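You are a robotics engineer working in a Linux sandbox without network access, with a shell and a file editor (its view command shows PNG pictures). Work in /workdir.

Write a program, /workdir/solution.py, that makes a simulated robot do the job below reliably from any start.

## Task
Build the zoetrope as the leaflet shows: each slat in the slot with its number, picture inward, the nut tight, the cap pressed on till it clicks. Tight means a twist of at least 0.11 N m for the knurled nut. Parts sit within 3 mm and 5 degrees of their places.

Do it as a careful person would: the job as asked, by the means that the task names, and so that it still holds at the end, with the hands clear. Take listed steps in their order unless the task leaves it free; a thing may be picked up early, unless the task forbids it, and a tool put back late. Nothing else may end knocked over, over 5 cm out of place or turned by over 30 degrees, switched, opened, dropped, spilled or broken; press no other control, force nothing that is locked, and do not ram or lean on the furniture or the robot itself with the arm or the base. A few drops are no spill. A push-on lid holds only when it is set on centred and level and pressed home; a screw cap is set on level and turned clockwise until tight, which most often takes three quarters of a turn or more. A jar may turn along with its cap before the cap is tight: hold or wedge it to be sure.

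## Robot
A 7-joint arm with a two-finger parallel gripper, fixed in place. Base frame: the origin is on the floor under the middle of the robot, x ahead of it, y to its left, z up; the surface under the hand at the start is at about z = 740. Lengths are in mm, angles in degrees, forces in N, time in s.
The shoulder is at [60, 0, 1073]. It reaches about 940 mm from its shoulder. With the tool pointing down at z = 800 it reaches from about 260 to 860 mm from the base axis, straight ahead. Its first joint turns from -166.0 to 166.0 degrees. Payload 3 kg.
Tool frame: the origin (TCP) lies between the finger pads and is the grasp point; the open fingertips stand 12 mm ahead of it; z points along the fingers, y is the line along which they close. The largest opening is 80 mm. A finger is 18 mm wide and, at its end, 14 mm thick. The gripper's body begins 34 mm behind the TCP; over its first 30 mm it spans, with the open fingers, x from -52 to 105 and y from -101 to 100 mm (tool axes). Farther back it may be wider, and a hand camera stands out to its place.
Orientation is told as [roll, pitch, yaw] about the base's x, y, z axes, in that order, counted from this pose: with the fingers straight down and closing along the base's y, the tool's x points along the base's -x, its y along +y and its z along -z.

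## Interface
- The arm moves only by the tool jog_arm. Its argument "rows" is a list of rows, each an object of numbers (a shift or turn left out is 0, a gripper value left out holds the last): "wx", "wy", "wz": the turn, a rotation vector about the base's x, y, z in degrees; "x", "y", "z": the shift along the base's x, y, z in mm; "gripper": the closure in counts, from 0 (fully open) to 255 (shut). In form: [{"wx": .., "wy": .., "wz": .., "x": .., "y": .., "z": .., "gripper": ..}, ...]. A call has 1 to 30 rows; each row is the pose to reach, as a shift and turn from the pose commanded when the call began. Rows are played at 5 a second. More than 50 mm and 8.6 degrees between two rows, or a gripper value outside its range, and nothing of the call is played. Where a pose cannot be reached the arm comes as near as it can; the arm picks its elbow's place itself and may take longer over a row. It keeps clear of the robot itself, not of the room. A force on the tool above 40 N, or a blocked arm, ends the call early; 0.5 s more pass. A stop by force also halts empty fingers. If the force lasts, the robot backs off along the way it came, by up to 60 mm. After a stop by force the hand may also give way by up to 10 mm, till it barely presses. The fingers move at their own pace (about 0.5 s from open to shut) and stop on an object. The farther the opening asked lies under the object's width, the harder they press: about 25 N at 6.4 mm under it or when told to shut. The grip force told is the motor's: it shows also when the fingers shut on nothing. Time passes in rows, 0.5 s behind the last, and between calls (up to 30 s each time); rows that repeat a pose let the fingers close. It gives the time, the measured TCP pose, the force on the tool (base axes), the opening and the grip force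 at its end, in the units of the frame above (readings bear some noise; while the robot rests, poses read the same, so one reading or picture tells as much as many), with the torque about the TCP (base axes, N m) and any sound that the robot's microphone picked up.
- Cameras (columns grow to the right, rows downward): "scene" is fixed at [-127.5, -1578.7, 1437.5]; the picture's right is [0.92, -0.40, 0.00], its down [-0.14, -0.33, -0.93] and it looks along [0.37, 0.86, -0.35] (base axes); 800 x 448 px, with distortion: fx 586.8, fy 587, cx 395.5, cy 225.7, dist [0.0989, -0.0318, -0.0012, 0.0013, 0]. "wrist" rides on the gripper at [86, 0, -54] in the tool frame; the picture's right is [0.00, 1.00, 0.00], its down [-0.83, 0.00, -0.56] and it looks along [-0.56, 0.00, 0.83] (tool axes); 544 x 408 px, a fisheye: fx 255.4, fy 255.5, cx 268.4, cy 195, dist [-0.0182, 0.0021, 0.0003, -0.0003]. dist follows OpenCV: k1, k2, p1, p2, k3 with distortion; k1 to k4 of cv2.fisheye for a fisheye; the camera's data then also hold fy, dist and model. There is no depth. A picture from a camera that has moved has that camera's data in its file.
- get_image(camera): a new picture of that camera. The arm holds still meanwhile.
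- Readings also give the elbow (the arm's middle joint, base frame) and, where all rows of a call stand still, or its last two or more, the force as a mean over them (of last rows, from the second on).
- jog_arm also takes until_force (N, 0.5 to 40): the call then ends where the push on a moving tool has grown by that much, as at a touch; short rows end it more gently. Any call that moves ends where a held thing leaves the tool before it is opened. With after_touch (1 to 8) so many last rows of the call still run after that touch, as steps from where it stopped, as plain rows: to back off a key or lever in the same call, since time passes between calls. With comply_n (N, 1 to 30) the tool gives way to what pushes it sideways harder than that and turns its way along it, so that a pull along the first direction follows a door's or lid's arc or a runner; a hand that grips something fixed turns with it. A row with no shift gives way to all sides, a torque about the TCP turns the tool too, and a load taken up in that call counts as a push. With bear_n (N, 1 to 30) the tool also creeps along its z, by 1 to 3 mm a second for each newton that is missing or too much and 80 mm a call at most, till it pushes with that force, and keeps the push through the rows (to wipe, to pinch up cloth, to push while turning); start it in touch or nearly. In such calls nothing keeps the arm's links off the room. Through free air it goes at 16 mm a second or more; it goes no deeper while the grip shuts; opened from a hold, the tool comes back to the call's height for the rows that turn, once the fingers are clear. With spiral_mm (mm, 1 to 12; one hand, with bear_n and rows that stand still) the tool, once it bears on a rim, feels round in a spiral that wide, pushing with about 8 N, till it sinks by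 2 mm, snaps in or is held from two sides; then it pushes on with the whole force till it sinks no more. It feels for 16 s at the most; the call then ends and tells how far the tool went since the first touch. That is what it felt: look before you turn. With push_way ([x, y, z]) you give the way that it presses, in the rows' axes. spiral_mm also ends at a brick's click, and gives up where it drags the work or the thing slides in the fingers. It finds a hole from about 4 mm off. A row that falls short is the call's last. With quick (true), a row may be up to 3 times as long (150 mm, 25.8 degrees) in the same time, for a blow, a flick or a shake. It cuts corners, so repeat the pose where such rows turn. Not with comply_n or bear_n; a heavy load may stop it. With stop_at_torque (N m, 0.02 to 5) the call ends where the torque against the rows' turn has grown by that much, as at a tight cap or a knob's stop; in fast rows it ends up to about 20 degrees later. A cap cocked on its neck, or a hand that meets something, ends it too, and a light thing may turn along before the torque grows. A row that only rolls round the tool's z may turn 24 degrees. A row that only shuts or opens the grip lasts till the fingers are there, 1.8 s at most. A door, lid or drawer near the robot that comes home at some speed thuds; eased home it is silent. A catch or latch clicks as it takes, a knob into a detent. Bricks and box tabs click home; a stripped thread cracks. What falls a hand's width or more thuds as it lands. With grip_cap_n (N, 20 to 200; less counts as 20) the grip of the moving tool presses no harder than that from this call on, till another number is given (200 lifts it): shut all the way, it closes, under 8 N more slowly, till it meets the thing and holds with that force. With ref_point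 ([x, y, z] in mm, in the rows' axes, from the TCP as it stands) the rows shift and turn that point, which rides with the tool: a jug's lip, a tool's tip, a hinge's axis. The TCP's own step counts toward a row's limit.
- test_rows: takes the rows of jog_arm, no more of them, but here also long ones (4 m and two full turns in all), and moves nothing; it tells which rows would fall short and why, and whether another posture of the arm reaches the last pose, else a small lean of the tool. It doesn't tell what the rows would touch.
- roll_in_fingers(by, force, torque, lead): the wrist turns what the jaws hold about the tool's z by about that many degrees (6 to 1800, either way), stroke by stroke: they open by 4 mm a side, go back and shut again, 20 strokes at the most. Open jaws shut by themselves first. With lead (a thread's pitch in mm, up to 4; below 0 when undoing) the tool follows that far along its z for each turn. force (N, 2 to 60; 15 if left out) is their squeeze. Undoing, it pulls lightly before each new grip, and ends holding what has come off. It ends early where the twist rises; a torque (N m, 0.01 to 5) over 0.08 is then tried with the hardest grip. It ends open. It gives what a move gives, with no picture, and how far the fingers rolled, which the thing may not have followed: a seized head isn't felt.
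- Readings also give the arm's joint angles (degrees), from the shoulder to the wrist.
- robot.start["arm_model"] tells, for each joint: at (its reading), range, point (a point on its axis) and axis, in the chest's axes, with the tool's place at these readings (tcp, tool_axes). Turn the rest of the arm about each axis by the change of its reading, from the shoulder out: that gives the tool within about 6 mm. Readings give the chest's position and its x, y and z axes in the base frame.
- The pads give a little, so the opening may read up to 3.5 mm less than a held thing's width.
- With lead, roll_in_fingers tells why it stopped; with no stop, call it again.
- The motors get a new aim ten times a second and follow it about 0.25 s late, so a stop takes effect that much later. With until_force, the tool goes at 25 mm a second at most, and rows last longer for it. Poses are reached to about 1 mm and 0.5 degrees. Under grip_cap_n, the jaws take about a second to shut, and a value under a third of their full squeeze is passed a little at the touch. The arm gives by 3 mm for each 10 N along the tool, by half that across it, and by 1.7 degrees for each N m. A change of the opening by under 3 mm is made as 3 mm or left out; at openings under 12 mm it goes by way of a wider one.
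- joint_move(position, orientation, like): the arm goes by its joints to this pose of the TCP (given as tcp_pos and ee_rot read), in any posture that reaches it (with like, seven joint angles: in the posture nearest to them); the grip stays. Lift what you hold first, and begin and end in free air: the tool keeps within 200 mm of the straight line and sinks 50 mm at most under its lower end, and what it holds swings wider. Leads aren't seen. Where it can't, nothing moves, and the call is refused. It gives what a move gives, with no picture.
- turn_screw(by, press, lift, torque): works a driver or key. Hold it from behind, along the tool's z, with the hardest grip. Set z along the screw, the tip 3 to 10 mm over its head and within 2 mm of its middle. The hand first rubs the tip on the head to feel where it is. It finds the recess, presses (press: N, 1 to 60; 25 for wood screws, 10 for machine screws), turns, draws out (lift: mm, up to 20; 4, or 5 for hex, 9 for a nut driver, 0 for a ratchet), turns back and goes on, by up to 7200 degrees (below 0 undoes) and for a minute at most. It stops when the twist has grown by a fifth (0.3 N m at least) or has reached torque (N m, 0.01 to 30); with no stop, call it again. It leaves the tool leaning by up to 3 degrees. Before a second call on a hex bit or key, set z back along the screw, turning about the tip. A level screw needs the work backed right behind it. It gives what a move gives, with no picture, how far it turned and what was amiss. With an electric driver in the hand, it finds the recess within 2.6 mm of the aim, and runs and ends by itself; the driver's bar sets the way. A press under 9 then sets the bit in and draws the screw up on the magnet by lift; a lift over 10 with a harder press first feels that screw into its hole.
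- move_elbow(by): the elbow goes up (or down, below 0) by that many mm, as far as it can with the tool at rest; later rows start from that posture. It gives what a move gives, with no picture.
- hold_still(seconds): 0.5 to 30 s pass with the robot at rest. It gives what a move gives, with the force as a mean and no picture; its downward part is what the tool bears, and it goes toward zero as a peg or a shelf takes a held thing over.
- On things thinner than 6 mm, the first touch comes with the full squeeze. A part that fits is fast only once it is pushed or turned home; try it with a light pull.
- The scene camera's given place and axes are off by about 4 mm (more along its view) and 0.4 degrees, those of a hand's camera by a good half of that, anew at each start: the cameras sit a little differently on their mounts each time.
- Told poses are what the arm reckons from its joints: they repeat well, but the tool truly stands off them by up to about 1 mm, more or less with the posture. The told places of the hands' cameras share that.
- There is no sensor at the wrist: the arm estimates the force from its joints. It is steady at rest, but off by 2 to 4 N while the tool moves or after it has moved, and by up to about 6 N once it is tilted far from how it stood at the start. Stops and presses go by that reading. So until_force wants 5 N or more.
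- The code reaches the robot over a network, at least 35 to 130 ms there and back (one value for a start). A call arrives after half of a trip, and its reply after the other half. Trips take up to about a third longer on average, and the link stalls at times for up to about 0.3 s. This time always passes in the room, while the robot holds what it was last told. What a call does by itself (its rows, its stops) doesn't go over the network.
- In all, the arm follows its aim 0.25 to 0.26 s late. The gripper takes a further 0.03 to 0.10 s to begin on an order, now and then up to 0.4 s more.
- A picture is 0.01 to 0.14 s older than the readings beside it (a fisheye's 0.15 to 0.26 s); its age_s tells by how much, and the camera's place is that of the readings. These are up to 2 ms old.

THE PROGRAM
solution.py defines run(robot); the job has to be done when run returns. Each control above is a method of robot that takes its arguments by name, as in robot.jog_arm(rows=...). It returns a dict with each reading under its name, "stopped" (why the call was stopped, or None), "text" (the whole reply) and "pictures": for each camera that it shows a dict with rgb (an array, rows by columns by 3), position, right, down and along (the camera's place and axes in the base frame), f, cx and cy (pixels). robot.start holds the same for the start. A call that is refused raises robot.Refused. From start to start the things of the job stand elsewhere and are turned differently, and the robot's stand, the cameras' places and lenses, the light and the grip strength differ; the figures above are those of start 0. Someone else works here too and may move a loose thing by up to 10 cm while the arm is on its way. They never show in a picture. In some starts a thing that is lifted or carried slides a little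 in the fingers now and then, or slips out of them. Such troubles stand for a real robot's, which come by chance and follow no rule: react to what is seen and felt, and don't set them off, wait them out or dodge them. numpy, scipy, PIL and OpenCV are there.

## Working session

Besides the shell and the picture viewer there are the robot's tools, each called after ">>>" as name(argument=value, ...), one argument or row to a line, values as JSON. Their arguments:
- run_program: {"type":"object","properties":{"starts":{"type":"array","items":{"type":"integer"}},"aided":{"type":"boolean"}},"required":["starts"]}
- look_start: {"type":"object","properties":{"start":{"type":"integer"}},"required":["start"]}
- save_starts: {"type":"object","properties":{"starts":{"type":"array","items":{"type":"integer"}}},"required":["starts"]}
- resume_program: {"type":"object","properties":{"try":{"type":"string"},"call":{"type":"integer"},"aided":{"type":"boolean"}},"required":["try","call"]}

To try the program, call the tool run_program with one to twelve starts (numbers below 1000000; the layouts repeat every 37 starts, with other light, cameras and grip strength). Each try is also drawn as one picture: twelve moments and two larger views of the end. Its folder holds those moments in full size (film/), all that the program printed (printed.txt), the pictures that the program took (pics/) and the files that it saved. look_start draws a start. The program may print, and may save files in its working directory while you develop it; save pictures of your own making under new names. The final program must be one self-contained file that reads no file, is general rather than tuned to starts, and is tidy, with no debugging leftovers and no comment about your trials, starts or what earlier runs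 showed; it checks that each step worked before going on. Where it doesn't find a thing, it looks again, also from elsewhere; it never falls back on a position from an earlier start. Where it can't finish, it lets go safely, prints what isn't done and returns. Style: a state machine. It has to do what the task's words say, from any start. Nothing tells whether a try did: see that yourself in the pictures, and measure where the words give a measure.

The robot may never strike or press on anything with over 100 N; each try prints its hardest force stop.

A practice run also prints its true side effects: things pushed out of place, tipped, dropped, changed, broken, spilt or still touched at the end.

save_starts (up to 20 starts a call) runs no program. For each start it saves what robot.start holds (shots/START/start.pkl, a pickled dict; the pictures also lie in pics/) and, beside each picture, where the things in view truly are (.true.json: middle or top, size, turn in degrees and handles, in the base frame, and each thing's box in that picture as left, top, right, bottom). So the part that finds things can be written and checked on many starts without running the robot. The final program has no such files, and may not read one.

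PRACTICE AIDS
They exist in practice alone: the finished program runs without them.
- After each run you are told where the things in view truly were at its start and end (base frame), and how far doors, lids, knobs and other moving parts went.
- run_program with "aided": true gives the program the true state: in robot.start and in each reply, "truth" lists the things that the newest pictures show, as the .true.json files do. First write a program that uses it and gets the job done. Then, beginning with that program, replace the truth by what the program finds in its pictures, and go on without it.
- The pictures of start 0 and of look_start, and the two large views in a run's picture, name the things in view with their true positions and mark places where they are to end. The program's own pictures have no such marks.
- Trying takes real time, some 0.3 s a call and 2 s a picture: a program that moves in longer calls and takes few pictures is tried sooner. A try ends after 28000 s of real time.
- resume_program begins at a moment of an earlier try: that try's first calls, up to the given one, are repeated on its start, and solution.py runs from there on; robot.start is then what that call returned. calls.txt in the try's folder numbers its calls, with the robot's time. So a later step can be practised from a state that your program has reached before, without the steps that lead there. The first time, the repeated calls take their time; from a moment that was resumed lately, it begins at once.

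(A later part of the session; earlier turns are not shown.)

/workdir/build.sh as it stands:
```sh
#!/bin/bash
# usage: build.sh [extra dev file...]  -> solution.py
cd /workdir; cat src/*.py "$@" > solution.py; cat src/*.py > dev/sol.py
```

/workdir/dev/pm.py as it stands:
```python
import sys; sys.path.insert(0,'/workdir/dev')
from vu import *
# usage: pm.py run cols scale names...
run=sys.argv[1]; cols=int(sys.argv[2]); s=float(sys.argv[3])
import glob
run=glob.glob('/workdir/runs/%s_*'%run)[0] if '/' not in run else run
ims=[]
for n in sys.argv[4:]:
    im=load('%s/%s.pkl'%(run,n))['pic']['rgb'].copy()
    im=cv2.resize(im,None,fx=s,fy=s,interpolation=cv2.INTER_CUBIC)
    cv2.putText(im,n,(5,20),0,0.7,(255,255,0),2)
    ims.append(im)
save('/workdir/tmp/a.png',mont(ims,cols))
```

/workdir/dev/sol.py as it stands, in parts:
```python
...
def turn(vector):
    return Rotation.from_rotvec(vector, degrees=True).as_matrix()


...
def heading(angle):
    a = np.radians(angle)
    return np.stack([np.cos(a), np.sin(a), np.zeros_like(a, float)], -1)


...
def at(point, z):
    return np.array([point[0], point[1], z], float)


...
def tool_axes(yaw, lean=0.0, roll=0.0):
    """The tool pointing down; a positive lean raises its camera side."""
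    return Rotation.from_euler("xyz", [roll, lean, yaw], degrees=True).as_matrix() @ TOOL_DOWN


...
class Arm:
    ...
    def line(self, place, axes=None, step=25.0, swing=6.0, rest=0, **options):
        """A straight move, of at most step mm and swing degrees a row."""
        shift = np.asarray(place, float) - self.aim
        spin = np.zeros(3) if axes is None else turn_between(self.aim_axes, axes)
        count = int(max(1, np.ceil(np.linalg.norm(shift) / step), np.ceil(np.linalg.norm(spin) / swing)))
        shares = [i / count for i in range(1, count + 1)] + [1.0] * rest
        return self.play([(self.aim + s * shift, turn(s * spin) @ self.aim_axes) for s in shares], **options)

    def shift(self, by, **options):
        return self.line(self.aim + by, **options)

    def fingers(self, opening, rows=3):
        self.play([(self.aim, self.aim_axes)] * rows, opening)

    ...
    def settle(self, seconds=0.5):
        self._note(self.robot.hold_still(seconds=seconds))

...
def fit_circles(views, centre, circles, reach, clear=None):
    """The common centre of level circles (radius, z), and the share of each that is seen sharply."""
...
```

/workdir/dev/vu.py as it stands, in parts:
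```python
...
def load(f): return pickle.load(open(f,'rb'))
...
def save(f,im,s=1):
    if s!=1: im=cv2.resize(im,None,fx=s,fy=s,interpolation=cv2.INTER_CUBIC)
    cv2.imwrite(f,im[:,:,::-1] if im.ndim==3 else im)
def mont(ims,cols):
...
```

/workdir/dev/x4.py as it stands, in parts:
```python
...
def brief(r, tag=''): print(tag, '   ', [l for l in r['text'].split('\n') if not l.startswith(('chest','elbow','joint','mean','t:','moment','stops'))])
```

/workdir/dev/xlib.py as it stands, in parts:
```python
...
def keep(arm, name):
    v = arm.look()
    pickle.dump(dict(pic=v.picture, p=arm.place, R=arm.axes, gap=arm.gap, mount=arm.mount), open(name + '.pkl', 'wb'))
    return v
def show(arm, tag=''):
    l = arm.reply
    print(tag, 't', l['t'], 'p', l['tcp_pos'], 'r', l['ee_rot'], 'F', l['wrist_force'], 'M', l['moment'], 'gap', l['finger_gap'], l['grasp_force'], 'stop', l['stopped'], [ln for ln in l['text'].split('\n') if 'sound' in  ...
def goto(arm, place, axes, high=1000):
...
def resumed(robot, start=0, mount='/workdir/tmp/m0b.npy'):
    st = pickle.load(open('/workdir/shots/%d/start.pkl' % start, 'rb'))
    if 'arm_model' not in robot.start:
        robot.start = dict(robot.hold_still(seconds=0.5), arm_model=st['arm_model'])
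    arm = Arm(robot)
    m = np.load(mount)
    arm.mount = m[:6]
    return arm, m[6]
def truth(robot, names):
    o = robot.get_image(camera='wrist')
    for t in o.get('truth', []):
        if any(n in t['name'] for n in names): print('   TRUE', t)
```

```bash
cd /workdir && sed "s/'finger_gap//; s/, 'grasp_force: [0-9.]*'//; s/'tcp_pos: //; s/'wrist_force://; s/stopped in row.*asked.*/touch/" runs/024_start0/printed.txt | cut -c1-460
```

```text
2 1 [461.21  12.99] -27.80882849569562 119
     [[508.1, -61.5, 900.5]', 'ee_rot: [0.0, 0.0, 32.2]',  [-0.2, 0.3, 1.9]', : 4.9', "touch
   after [461.26  13.19] -27.98586040391586 119
3 1 [461.11  13.25] -27.99258491736039 121
     [[464.4, -75.4, 900.3]', 'ee_rot: [0.2, -0.1, 1.8]',  [-0.4, 1.1, 0.2]', : 4.9', "touch
   after [461.5   13.31] -28.975126687702147 120
4 1 [461.15  13.48] -28.93710481397246 121
     [[419.1, -63.7, 900.3]', 'ee_rot: [0.1, 0.0, -28.9]',  [-1.0, 0.9, 1.6]', : 4.9', "touch
   after [461.76  13.21] -29.48241451303641 118
5 1 [461.5   13.04] -29.530847688862327 116
     [[386.6, -31.4, 900.3]', 'ee_rot: [0.0, -0.1, -59.6]',  [-1.5, 2.3, 1.1]', : 4.9', "touch
turn 210
     [[503.9, 89.4, 901.4]', 'ee_rot: [-0.1, 0.2, 150.3]',  [0.7, 1.0, -0.5]', : 4.9']
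   after [461.62  12.99] 180.75507182006228 119
6 1 [461.43  12.84] 180.75200579305337 119
     [[537.6, 58.3, 900.0]', 'ee_rot: [-0.1, 0.1, 120.7]',  [-1.2, 1.5, 1.3]', : 4.9', "touch
   after [461.72  12.72] 180.57134391413146 119
7 1 [461.41  12.52] 180.64656670688444 120
     [[550.1, 13.4, 900.2]', 'ee_rot: [0.0, 0.0, 90.4]',  [-0.8, 2.2, 2.3]', : 4.9', "touch
   after [461.4   12.89] 180.1670912043431 120
8 1 [461.23  12.92] 180.2522933295668 121
     [[538.3, -30.6, 899.7]', 'ee_rot: [-0.1, 0.2, 60.1]',  [0.3, 0.8, 0.5]', : 4.9', "touch
   after [461.19  12.47] 180.03031500749785 120
9 1 [461.17  13.  ] 180.02035832565346 120
     [[506.3, -63.3, 900.6]', 'ee_rot: [0.0, -0.2, 30.2]',  [-0.5, 1.6, 0.8]', : 4.9', "touch
   after [461.16  12.86] 179.96431881993587 120
10 1 [460.98  13.11] 179.9902575412017 121
     [[461.8, -74.7, 900.8]', 'ee_rot: [-0.1, -0.1, 0.1]',  [-0.9, 0.3, 0.9]', : 4.9', "touch
   after [461.45  13.15] 180.0095319879659 120
11 1 [460.99  13.21] 180.01316606791192 116
     [[417.6, -63.1, 900.4]', 'ee_rot: [0.2, 0.0, -30.0]',  [-0.2, 1.6, 1.1]', : 4.9', "touch
   after [461.24  13.27] 179.95156126052794 117
12 1 [461.45  13.39] 179.93412863689355 109
     [[385.9, -30.7, 899.7]', 'ee_rot: [0.0, 0.0, -59.9]',  [-1.4, 0.6, 1.6]', : 4.9', "touch
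   after [461.44  13.33] 179.6391678006491 111
[([375.0, 14.0, 862.0], 1), ([384.0, 59.0, 862.0], 4), ([417.0, 93.0, 862.0], 4), ([463.0, 104.0, 862.0], 4), ([508.0, 92.0, 862.0], 4), ([541.0, 58.0, 862.0], 4), ([553.0, 12.0, 862.0], 4), ([541.0, -33.0, 862.0], 4), ([506.0, -63.0, 862.0], 0), ([461.0, -72.0, 862.0], 4), ([418.0, -63.0, 862.0], 0), ([386.0, -30.0, 862.0], 0)]
```

```bash
cd /workdir && python3 dev/pm.py 024 3 1.0 s2h s5h s6h s9h s12e all; tail -3 runs/024_start0/calls.txt
```

```text
572 834.1 s get_image
573 834.3 s get_image
574 835.4 s hold_still
```

View /workdir/tmp/a.png

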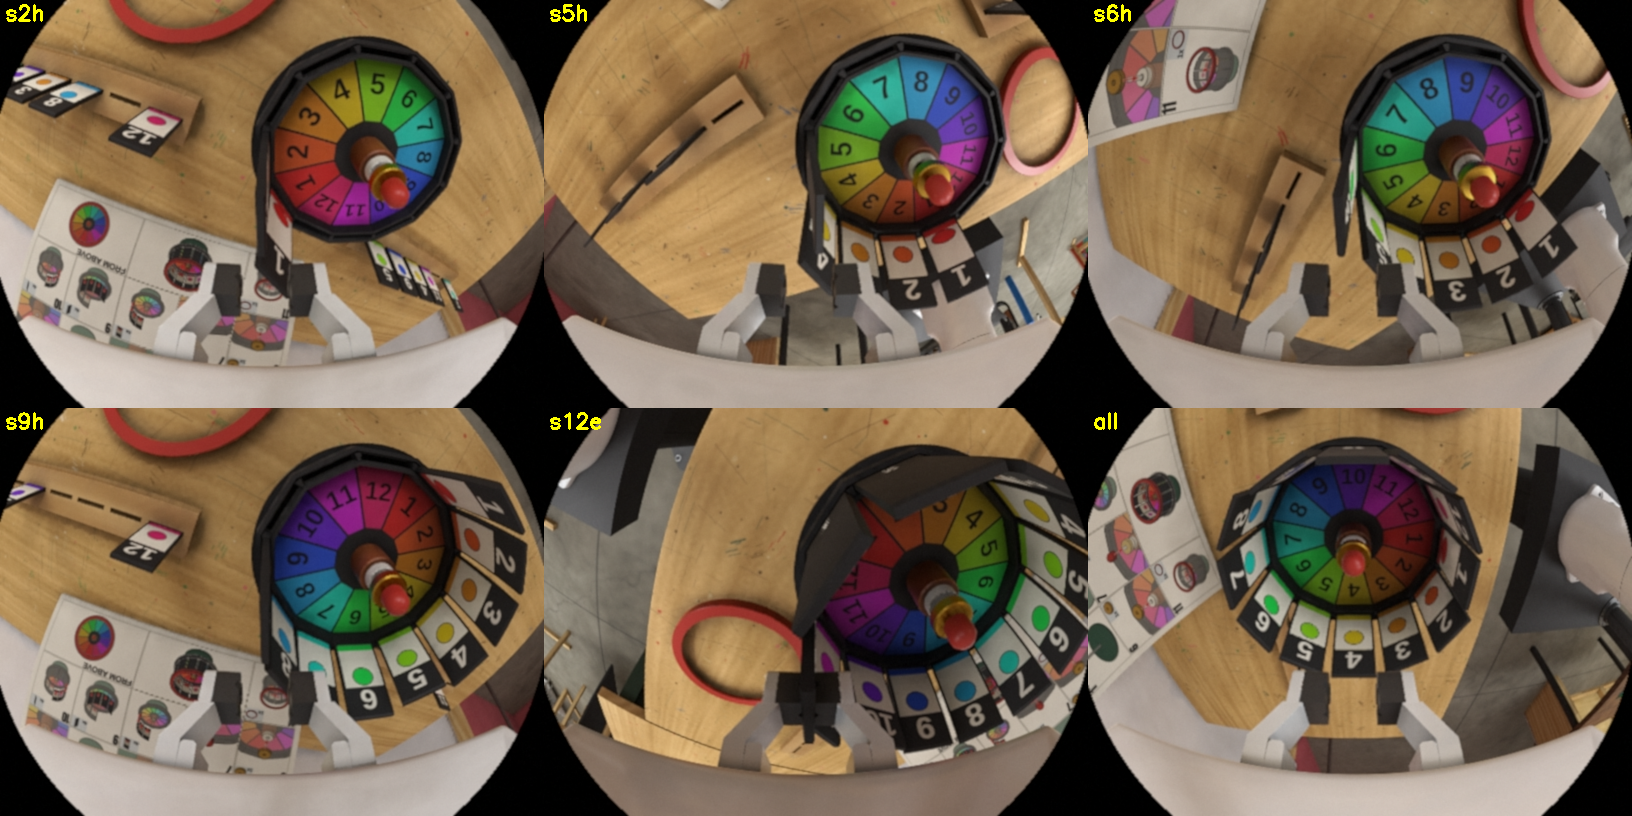

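```bash
cd /workdir && cat > dev/x10.py <<'EOF'
def slats(robot):
    o = robot.get_image(camera='wrist')
    print([(round(np.hypot(t['centre'][0]-462, t['centre'][1]-13)), t['tilt']) for t in o['truth'] if 'slat' in t['name'] and t['centre'][2] > 810], [t for t in o['truth'] if 'hoop' in t['name']])
def run(robot):
    arm, table = resumed(robot)
    table = 739.5
    c = np.array([461.3, 13.0]); a = 180
    h = np.array([384, -223.])
    goto(arm, at(h, 900), tool_axes(0), 1000); v = keep(arm, 'h0')
    h, s, g = fit_circles([v], h, [(100, table + 14), (84, table + 14)], 4); print(h, s, g)
    d = 15.0
    R = tool_axes(d - 90)
    goto(arm, at(at(h, 0) + 92 * heading(d), 800), R, 900); arm.fingers(36); keep(arm, 'h1')
    arm.line(at(arm.aim, table + 14), step=10, rest=2)
    arm.fingers(0); brief(arm.reply); keep(arm, 'h2')
    arm.shift([0, 0, 30], step=10); v = keep(arm, 'h3'); brief(arm.reply); slats(robot)
    print(fit_circles([v], h, [(100, table + 44), (84, table + 44)], 4))
    goto(arm, at(at(c, 0) + 92 * heading(d), 935), R, 980); v = keep(arm, 'h4')
    print(fit_circles([v], c, [(100, 935), (84, 935)], 4))
    for j in range(14):
        arm.shift([0, 0, -2], rest=2); brief(arm.reply)
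        if j % 2: keep(arm, 'j%d' % j); slats(robot)
        if arm.force[2] > 8: break
    keep(arm, 'h5')
    arm.fingers(26); arm.shift([0, 0, 40]); keep(arm, 'h6'); slats(robot)
    goto(arm, at(c, 1000), tool_axes(90), 1000); keep(arm, 'h7'); slats(robot)
    arm.settle()
EOF
./build.sh dev/xlib.py dev/x4.py dev/x10.py
```

```text
(no output)
```

>>> resume_program(
  try="runs/024_start0",
  call=574,
  aided=true,
)

```text
start 0: the program ran to its end; ended at 892 s after 56 calls; force stops 0; side effects: none; picture: runs/025_start0/film.png
truly, at the start (base frame, mm): iron foot middle [463.0, 12.0, 809.0], turned 15.0 degrees; wooden column middle [498.0, 369.0, 758.0], turned -89.0 degrees; thrust bearing middle [677.0, 202.0, 745.0], turned 76.0 degrees; slotted drum disk middle [396.0, 229.0, 757.0], turned -88.0 degrees; nylon collar middle [635.0, -464.0, 744.0], turned -85.0 degrees; picture slat middle [554.0, -214.0, 794.0], turned -84.0 degrees; picture slat middle [565.0, 363.0, 794.0], turned -90.0 degrees; picture slat middle [564.0, -317.0, 794.0], turned -84.0 degrees; picture slat middle [565.0, 259.0, 794.0], turned -90.0 degrees; picture slat middle [565.0, 155.0, 794.0], turned -90.0 degrees; picture slat middle [575.0, -421.0, 794.0], turned -84.0 degrees; picture slat middle [565.0, 415.0, 794.0], turned -90.0 degrees; picture slat middle [559.0, -266.0, 794.0], turned -84.0 degrees; picture slat middle [565.0, 207.0, 794.0], turned -90.0 degrees; picture slat middle [570.0, -369.0, 794.0], turned -84.0 degrees; picture slat middle [565.0, 311.0, 794.0], turned -90.0 degrees
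truly, at the end (base frame, mm): iron foot middle [462.0, 13.0, 809.0], turned 15.0 degrees; wooden column middle [462.0, 13.0, 780.0], turned -178.0 degrees; slotted drum disk middle [462.0, 13.0, 825.0], turned 90.0 degrees; nylon collar middle [462.0, 13.0, 846.0], turned 118.0 degrees; picture slat middle [377.0, 13.0, 862.0], turned 90.0 degrees; picture slat middle [383.0, 59.0, 862.0], turned 60.0 degrees; picture slat middle [417.0, 92.0, 862.0], turned 30.0 degrees; picture slat middle [462.0, 104.0, 862.0], turned 0.0 degrees; picture slat middle [507.0, 92.0, 862.0], turned -30.0 degrees; picture slat middle [541.0, 58.0, 862.0], turned -60.0 degrees; picture slat middle [553.0, 12.0, 862.0], turned -90.0 degrees; picture slat middle [537.0, -32.0, 862.0], turned -120.0 degrees; picture slat middle [507.0, -66.0, 862.0], turned -150.0 degrees; picture slat middle [461.0, -72.0, 862.0], turned 180.0 degrees; picture slat middle [416.0, -66.0, 862.0], turned 150.0 degrees; picture slat middle [385.0, -31.0, 862.0], turned 120.0 degrees
inger_gap: 14.8', 'grasp_force: 24.9']
     ['tcp_pos: [472.8, -198.8, 783.5]', 'ee_rot: [0.2, 0.2, -74.9]', 'wrist_force: [-0.2, 1.7, -2.0]', 'finger_gap: 14.8', 'grasp_force: 24.7']
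[(88, 1), (91, 4), (92, 4), (91, 4), (91, 4), (91, 4), (91, 4), (88, 0), (91, 4), (85, 4), (91, 4), (87, 0)] []
(array([ 386.96, -225.32]), [np.float64(0.47058823529411764), np.float64(0.23809523809523808)], array([-0.03,  0.03]))
(array([461.81,  12.82]), [np.float64(0.8235294117647058), np.float64(0.8260869565217391)], array([-0.1 ,  0.11]))
     ['tcp_pos: [550.7, 36.9, 933.6]', 'ee_rot: [-0.1, -0.1, -75.0]', 'wrist_force: [-0.6, 2.6, -0.9]', 'finger_gap: 14.8', 'grasp_force: 25.3']
     ['tcp_pos: [550.9, 36.9, 931.5]', 'ee_rot: [-0.1, -0.1, -75.0]', 'wrist_force: [-1.7, 1.8, -0.3]', 'finger_gap: 14.8', 'grasp_force: 25.1']
[(88, 1), (91, 4), (92, 4), (91, 4), (91, 4), (91, 4), (91, 4), (88, 0), (91, 4), (85, 4), (91, 4), (87, 0)] []
     ['tcp_pos: [549.9, 37.4, 929.1]', 'ee_rot: [-0.1, -0.1, -75.0]', 'wrist_force: [-0.7, 1.5, 0.3]', 'finger_gap: 14.8', 'grasp_force: 25.2']
     ['tcp_pos: [550.0, 37.2, 927.0]', 'ee_rot: [-0.1, -0.1, -75.0]', 'wrist_force: [-2.0, 2.0, -0.3]', 'finger_gap: 14.8', 'grasp_force: 24.6']
[(88, 1), (91, 4), (92, 4), (91, 4), (91, 4), (91, 4), (91, 4), (88, 0), (91, 4), (85, 4), (91, 4), (87, 0)] []
     ['tcp_pos: [550.2, 37.3, 925.0]', 'ee_rot: [-0.1, -0.1, -75.0]', 'wrist_force: [-0.6, 1.1, -1.2]', 'finger_gap: 14.8', 'grasp_force: 24.8']
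     ['tcp_pos: [550.0, 36.5, 923.2]', 'ee_rot: [-0.1, -0.1, -75.0]', 'wrist_force: [-1.0, 0.8, -0.7]', 'finger_gap: 14.8', 'grasp_force: 25.3']
[(87, 0), (91, 4), (92, 4), (91, 4), (91, 4), (91, 4), (91, 4), (88, 0), (91, 4), (85, 4), (91, 4), (87, 0)] []
     ['tcp_pos: [550.3, 36.6, 922.4]', 'ee_rot: [-0.2, 0.0, -75.0]', 'wrist_force: [0.0, 1.5, 2.2]', 'finger_gap: 14.8', 'grasp_force: 25.7']
     ['tcp_pos: [551.0, 36.5, 921.6]', 'ee_rot: [-0.2, 0.0, -75.0]', 'wrist_force: [-1.1, 1.8, 5.4]', 'finger_gap: 14.8', 'grasp_force: 24.7']
[(84, 5), (91, 4), (91, 4), (91, 5), (91, 5), (92, 5), (92, 5), (88, 1), (91, 4), (85, 5), (91, 4), (87, 1)] []
     ['tcp_pos: [551.0, 36.8, 921.5]', 'ee_rot: [-0.1, -0.1, -74.9]', 'wrist_force: [-1.1, 1.4, 8.2]', 'finger_gap: 14.8', 'grasp_force: 25.5']
[(85, 4), (91, 4), (91, 4), (91, 4), (91, 4), (91, 4), (91, 4), (87, 0), (91, 4), (85, 4), (91, 5), (89, 0)] []
[(85, 4), (91, 4), (91, 4), (91, 4), (91, 4), (91, 4), (91, 4), (87, 0), (91, 4), (85, 4), (91, 5), (89, 0)] []
```

```bash
cd /workdir && sed "s/'finger_gap//; s/, 'grasp_force: [0-9.]*'//; s/'tcp_pos: //; s/'wrist_force://; s/stopped in row.*asked.*/touch/" runs/025_start0/printed.txt | cut -c1-360;  python3 dev/pm.py 025 3 1.0 h2 h3 h4 h5 h6 h7
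```

```text
[ 383.64 -222.81] [np.float64(0.35833333333333334), np.float64(0.5416666666666666)] [-0.7 -0. ]
     [[472.5, -198.5, 753.4]', 'ee_rot: [0.2, 0.2, -74.9]',  [-1.0, 1.5, 0.4]', : 14.8']
     [[472.8, -198.8, 783.5]', 'ee_rot: [0.2, 0.2, -74.9]',  [-0.2, 1.7, -2.0]', : 14.8']
[(88, 1), (91, 4), (92, 4), (91, 4), (91, 4), (91, 4), (91, 4), (88, 0), (91, 4), (85, 4), (91, 4), (87, 0)] []
(array([ 386.96, -225.32]), [np.float64(0.47058823529411764), np.float64(0.23809523809523808)], array([-0.03,  0.03]))
(array([461.81,  12.82]), [np.float64(0.8235294117647058), np.float64(0.8260869565217391)], array([-0.1 ,  0.11]))
     [[550.7, 36.9, 933.6]', 'ee_rot: [-0.1, -0.1, -75.0]',  [-0.6, 2.6, -0.9]', : 14.8']
     [[550.9, 36.9, 931.5]', 'ee_rot: [-0.1, -0.1, -75.0]',  [-1.7, 1.8, -0.3]', : 14.8']
[(88, 1), (91, 4), (92, 4), (91, 4), (91, 4), (91, 4), (91, 4), (88, 0), (91, 4), (85, 4), (91, 4), (87, 0)] []
     [[549.9, 37.4, 929.1]', 'ee_rot: [-0.1, -0.1, -75.0]',  [-0.7, 1.5, 0.3]', : 14.8']
     [[550.0, 37.2, 927.0]', 'ee_rot: [-0.1, -0.1, -75.0]',  [-2.0, 2.0, -0.3]', : 14.8']
[(88, 1), (91, 4), (92, 4), (91, 4), (91, 4), (91, 4), (91, 4), (88, 0), (91, 4), (85, 4), (91, 4), (87, 0)] []
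     [[550.2, 37.3, 925.0]', 'ee_rot: [-0.1, -0.1, -75.0]',  [-0.6, 1.1, -1.2]', : 14.8']
     [[550.0, 36.5, 923.2]', 'ee_rot: [-0.1, -0.1, -75.0]',  [-1.0, 0.8, -0.7]', : 14.8']
[(87, 0), (91, 4), (92, 4), (91, 4), (91, 4), (91, 4), (91, 4), (88, 0), (91, 4), (85, 4), (91, 4), (87, 0)] []
     [[550.3, 36.6, 922.4]', 'ee_rot: [-0.2, 0.0, -75.0]',  [0.0, 1.5, 2.2]', : 14.8']
     [[551.0, 36.5, 921.6]', 'ee_rot: [-0.2, 0.0, -75.0]',  [-1.1, 1.8, 5.4]', : 14.8']
[(84, 5), (91, 4), (91, 4), (91, 5), (91, 5), (92, 5), (92, 5), (88, 1), (91, 4), (85, 5), (91, 4), (87, 1)] []
     [[551.0, 36.8, 921.5]', 'ee_rot: [-0.1, -0.1, -74.9]',  [-1.1, 1.4, 8.2]', : 14.8']
[(85, 4), (91, 4), (91, 4), (91, 4), (91, 4), (91, 4), (91, 4), (87, 0), (91, 4), (85, 4), (91, 5), (89, 0)] []
[(85, 4), (91, 4), (91, 4), (91, 4), (91, 4), (91, 4), (91, 4), (87, 0), (91, 4), (85, 4), (91, 5), (89, 0)] []
```

View /workdir/tmp/a.png

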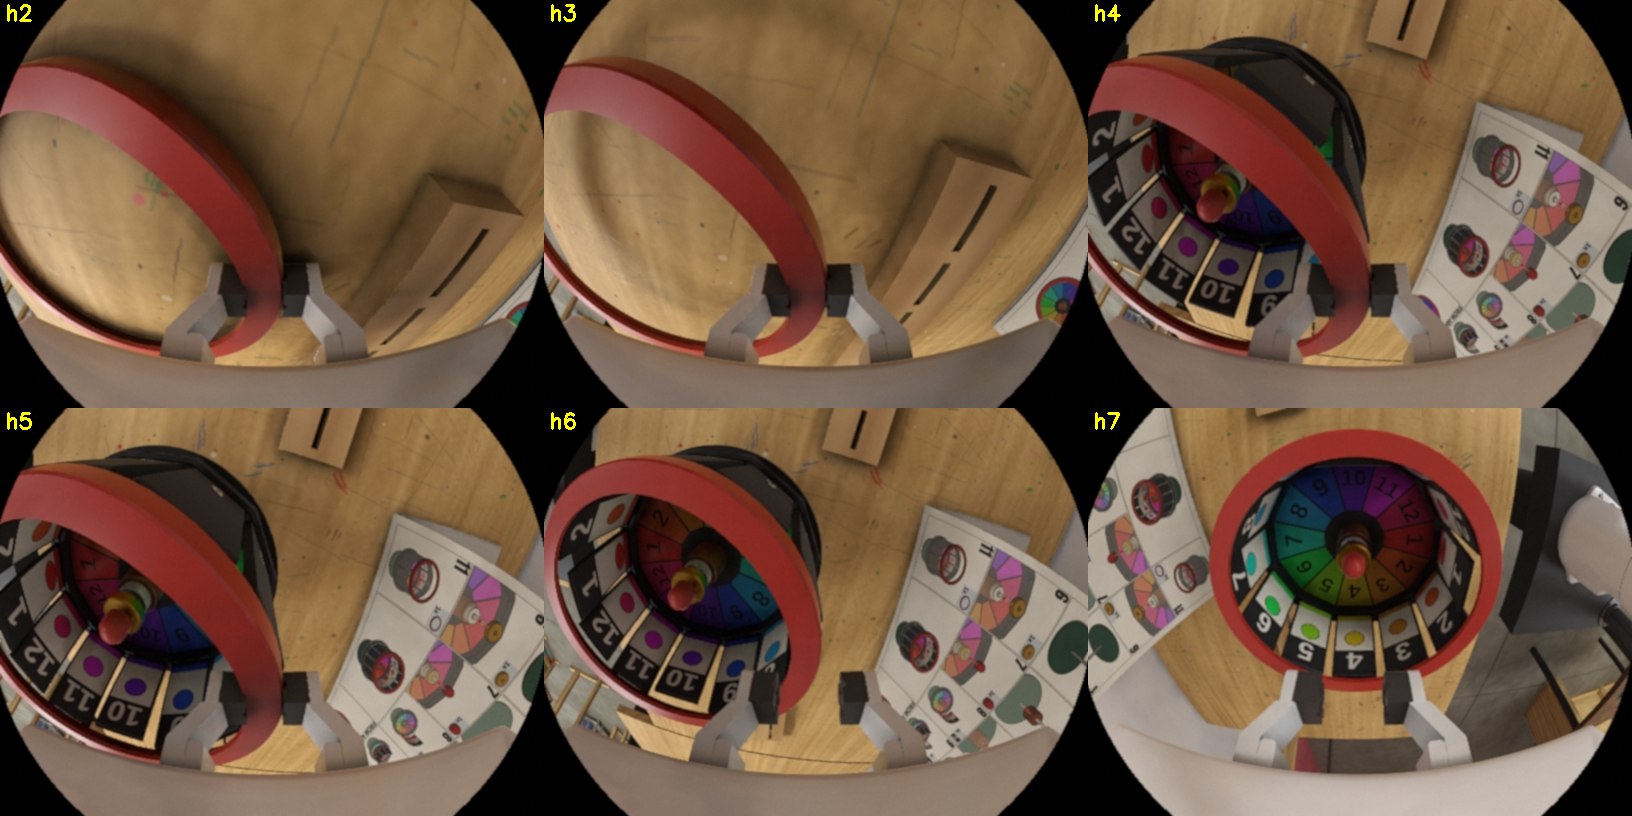

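```bash
cd /workdir && cat > dev/x11.py <<'EOF'
def run(robot):
    arm, table = resumed(robot)
    table = 739.5
    h = np.array([383.7, -222.8])
    # low views of the inner wall
    for i, (yaw, lean, dist) in enumerate([(0, -25, 0)]):
        pass
    d = -90.0
    R = tool_axes(d - 90 + 180)
    g = at(h, 0) + 92 * heading(d)
    goto(arm, at(g, 800), R, 950); arm.fingers(36)
    arm.line(at(arm.aim, table + 14), step=10, rest=2)
    arm.fingers(0)
    arm.shift([0, 0, 260], step=30); show(arm)
    # far side (toward +y) goes down and under
    for k in range(4):
        arm.line(arm.aim, turn([-26, 0, 0]) @ arm.aim_axes); show(arm)
    arm.line([384, -300, table + 200], step=10, until_force=10); show(arm)
    arm.fingers(60)
    arm.shift([0, 40, 60]); arm.shift([0, 0, 60])
    goto(arm, at([384, -380], 1000), tool_axes(0), 1000); keep(arm, 'a'); truth(robot, ['hoop'])
    arm.settle()
EOF
./build.sh dev/xlib.py dev/x4.py dev/x11.py
```

```text
(no output)
```

>>> run_program(
  starts=[0],
  aided=true,
)

```text
start 0: the program ran to its end; ended at 32 s after 19 calls; force stops 0; side effects: zoetrope hoop is still touched; picture: runs/026_start0/film.png
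truly, at the start (base frame, mm): iron foot middle [463.0, 12.0, 809.0], turned 15.0 degrees; wooden column middle [498.0, 369.0, 758.0], turned -89.0 degrees; thrust bearing middle [677.0, 202.0, 745.0], turned 76.0 degrees; slotted drum disk middle [396.0, 229.0, 757.0], turned -88.0 degrees; nylon collar middle [635.0, -464.0, 744.0], turned -85.0 degrees; picture slat middle [554.0, -214.0, 794.0], turned -84.0 degrees; picture slat middle [565.0, 363.0, 794.0], turned -90.0 degrees; picture slat middle [564.0, -317.0, 794.0], turned -84.0 degrees; picture slat middle [565.0, 259.0, 794.0], turned -90.0 degrees; picture slat middle [565.0, 155.0, 794.0], turned -90.0 degrees; picture slat middle [575.0, -421.0, 794.0], turned -84.0 degrees; picture slat middle [565.0, 415.0, 794.0], turned -90.0 degrees; picture slat middle [559.0, -266.0, 794.0], turned -84.0 degrees; picture slat middle [565.0, 207.0, 794.0], turned -90.0 degrees; picture slat middle [570.0, -369.0, 794.0], turned -84.0 degrees; picture slat middle [565.0, 311.0, 794.0], turned -90.0 degrees
truly, at the end (base frame, mm): iron foot middle [463.0, 12.0, 809.0], turned 15.0 degrees; wooden column middle [498.0, 369.0, 758.0], turned -89.0 degrees; thrust bearing middle [677.0, 202.0, 745.0], turned 76.0 degrees; slotted drum disk middle [396.0, 229.0, 757.0], turned -88.0 degrees; nylon collar middle [635.0, -464.0, 744.0], turned -85.0 degrees; picture slat middle [554.0, -214.0, 794.0], turned -84.0 degrees; picture slat middle [565.0, 363.0, 794.0], turned -90.0 degrees; picture slat middle [564.0, -317.0, 794.0], turned -84.0 degrees; picture slat middle [565.0, 259.0, 794.0], turned -90.0 degrees; picture slat middle [565.0, 155.0, 794.0], turned -90.0 degrees; picture slat middle [575.0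, -421.0, 794.0], turned -84.0 degrees; picture slat middle [565.0, 415.0, 794.0], turned -90.0 degrees; picture slat middle [559.0, -266.0, 794.0], turned -84.0 degrees; picture slat middle [565.0, 207.0, 794.0], turned -90.0 degrees; picture slat middle [570.0, -369.0, 794.0], turned -84.0 degrees; picture slat middle [565.0, 311.0, 794.0], turned -90.0 degrees
 t 11.9 p [384.1, -314.2, 1013.2] r [0.0, 0.1, -0.1] F [-0.8, -0.8, -1.8] M [-0.09, -0.01, -0.07] gap 14.3 25.1 stop None []
 t 13.5 p [383.9, -314.4, 1013.0] r [-26.1, -0.2, 0.1] F [-2.1, -1.2, -2.2] M [0.16, -0.36, 0.24] gap 14.3 25.3 stop None []
 t 15.1 p [383.9, -315.1, 1013.9] r [-51.8, 0.0, 0.2] F [-1.6, -0.9, -2.4] M [-0.1, -0.17, 0.03] gap 14.3 25.0 stop None []
 t 16.8 p [384.1, -314.5, 1013.5] r [-78.2, 0.1, 0.1] F [-2.3, -0.7, -2.6] M [-0.25, -0.15, 0.0] gap 14.3 25.0 stop None []
 t 18.4 p [383.6, -314.6, 1014.0] r [-104.0, -0.1, 0.1] F [-2.4, -2.4, -0.9] M [0.2, -0.22, 0.14] gap 14.3 24.9 stop None []
 t 22.0 p [384.3, -300.4, 939.4] r [-103.9, 0.0, 0.1] F [-3.1, -0.8, -0.8] M [0.09, -0.19, 0.21] gap 14.3 25.3 stop None []
```

```bash
cd /workdir && python3 dev/pm.py 026 1 2.0 a; tail -2 runs/026_start0/calls.txt
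```

```text
18 30.6 s get_image
19 31.8 s hold_still
```

View /workdir/tmp/a.png

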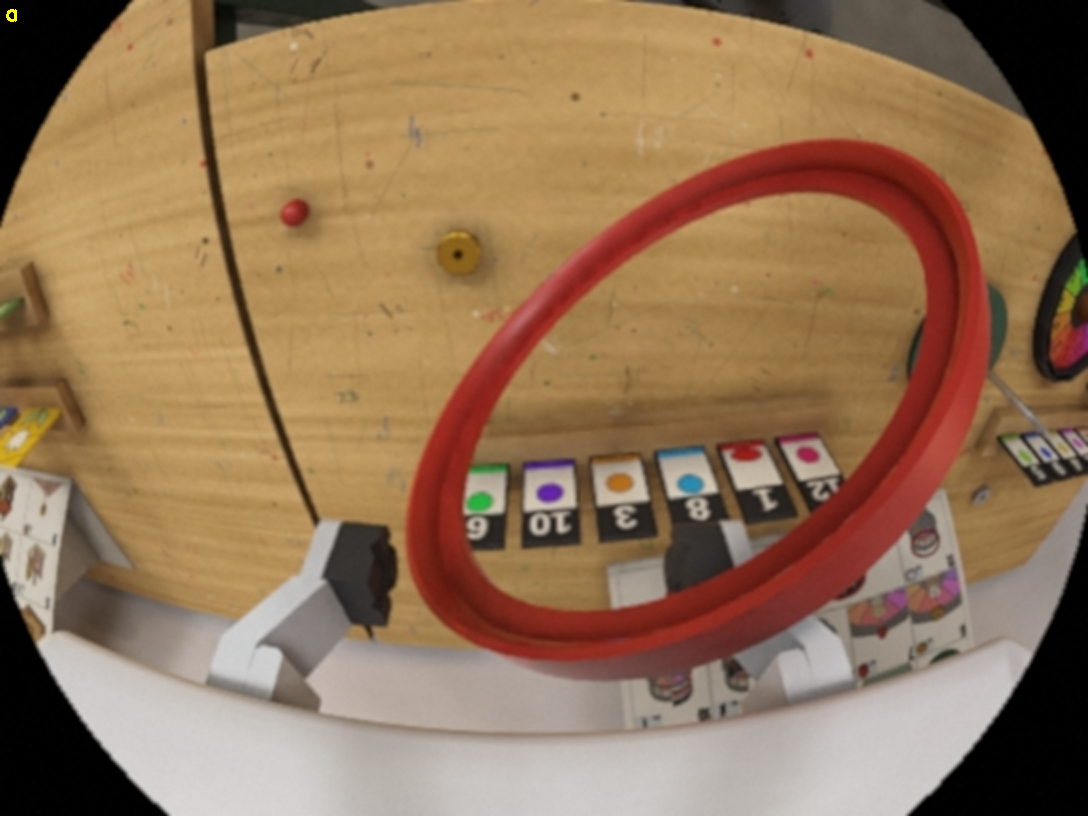

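```bash
cd /workdir && cat > dev/x11.py <<'EOF'
def run(robot):
    arm, table = resumed(robot)
    table = 739.5
    arm.line([350, -380, 960])
    arm.line(arm.aim, tool_axes(0, 0, -35)); keep(arm, 'a')
    arm.line([350, -400, 880]); keep(arm, 'b')
    arm.fingers(0); keep(arm, 'c')
    arm.line([350, -400, 1000], tool_axes(0)); keep(arm, 'd'); arm.fingers(80)
    truth(robot, ['hoop'])
    arm.settle()
EOF
./build.sh dev/xlib.py dev/x4.py dev/x11.py
```

```text
(no output)
```

>>> resume_program(
  try="runs/026_start0",
  call=19,
  aided=true,
)

```text
start 0: the program ran to its end; ended at 48 s after 16 calls; force stops 0; side effects: none; picture: runs/027_start0/film.png
truly, at the start (base frame, mm): iron foot middle [463.0, 12.0, 809.0], turned 15.0 degrees; wooden column middle [498.0, 369.0, 758.0], turned -89.0 degrees; thrust bearing middle [677.0, 202.0, 745.0], turned 76.0 degrees; slotted drum disk middle [396.0, 229.0, 757.0], turned -88.0 degrees; nylon collar middle [635.0, -464.0, 744.0], turned -85.0 degrees; picture slat middle [554.0, -214.0, 794.0], turned -84.0 degrees; picture slat middle [565.0, 363.0, 794.0], turned -90.0 degrees; picture slat middle [564.0, -317.0, 794.0], turned -84.0 degrees; picture slat middle [565.0, 259.0, 794.0], turned -90.0 degrees; picture slat middle [565.0, 155.0, 794.0], turned -90.0 degrees; picture slat middle [575.0, -421.0, 794.0], turned -84.0 degrees; picture slat middle [565.0, 415.0, 794.0], turned -90.0 degrees; picture slat middle [559.0, -266.0, 794.0], turned -84.0 degrees; picture slat middle [565.0, 207.0, 794.0], turned -90.0 degrees; picture slat middle [570.0, -369.0, 794.0], turned -84.0 degrees; picture slat middle [565.0, 311.0, 794.0], turned -90.0 degrees
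truly, at the end (base frame, mm): iron foot middle [463.0, 12.0, 809.0], turned 15.0 degrees; wooden column middle [498.0, 369.0, 758.0], turned -89.0 degrees; thrust bearing middle [677.0, 202.0, 745.0], turned 76.0 degrees; slotted drum disk middle [396.0, 229.0, 757.0], turned -88.0 degrees; nylon collar middle [635.0, -464.0, 744.0], turned -85.0 degrees; picture slat middle [554.0, -214.0, 794.0], turned -84.0 degrees; picture slat middle [565.0, 363.0, 794.0], turned -90.0 degrees; picture slat middle [564.0, -317.0, 794.0], turned -84.0 degrees; picture slat middle [565.0, 259.0, 794.0], turned -90.0 degrees; picture slat middle [565.0, 155.0, 794.0], turned -90.0 degrees; picture slat middle [575.0, -421.0, 794.0], turned -84.0 degrees; picture slat middle [565.0, 415.0, 794.0], turned -90.0 degrees; picture slat middle [559.0, -266.0, 794.0], turned -84.0 degrees; picture slat middle [565.0, 207.0, 794.0], turned -90.0 degrees; picture slat middle [570.0, -369.0, 794.0], turned -84.0 degrees; picture slat middle [565.0, 311.0, 794.0], turned -90.0 degrees
```

```bash
cd /workdir && python3 dev/pm.py 027 2 1.4 a b c d; tail -2 runs/027_start0/calls.txt
```

```text
34 46.4 s get_image
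35 47.5 s hold_still
```

View /workdir/tmp/a.png

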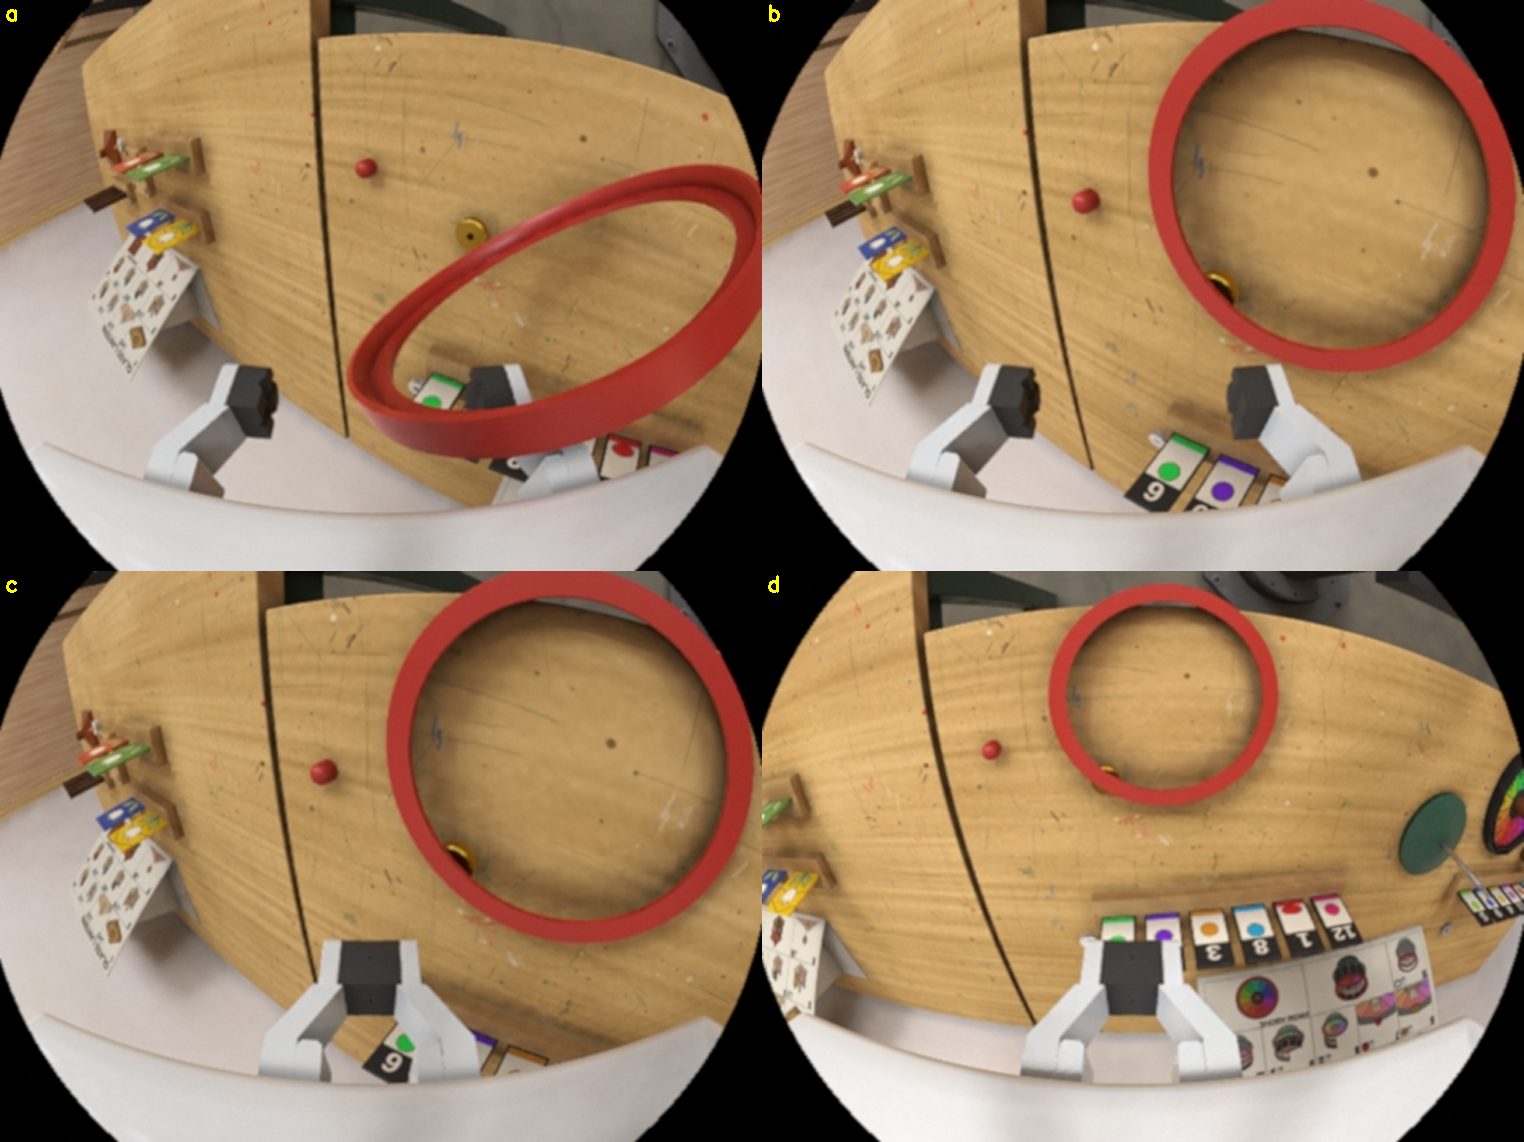

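```bash
cd /workdir && python3 - <<'EOF'
import sys; sys.path.insert(0,'dev')
from vu import *
ims=[]
for k in range(2,13):
    im=load('runs/024_start0/s%dh.pkl'%k)['pic']['rgb'][90:300,225:325].astype(float)
    im=(255*(im/255)**0.6).astype(np.uint8)
    im=cv2.resize(im,None,fx=2.6,fy=2.6,interpolation=cv2.INTER_CUBIC); cv2.putText(im,str(k),(5,20),0,0.7,(255,255,0),2); ims.append(im)
im=load('runs/026_start0/a.pkl')['pic']['rgb'][60:160,380:500]
ims.append(cv2.resize(im,None,fx=2.1,fy=2.1,interpolation=cv2.INTER_CUBIC))
save('tmp/a.png',mont(ims,6))
im=load('runs/026_start0/a.pkl')['pic']['rgb'][60:350,195:505].astype(float)
im=np.clip((im[...,0]-60)*1.9,0,255).astype(np.uint8)
save('tmp/b.png',im,4)
EOF
```

```text
(no output)
```

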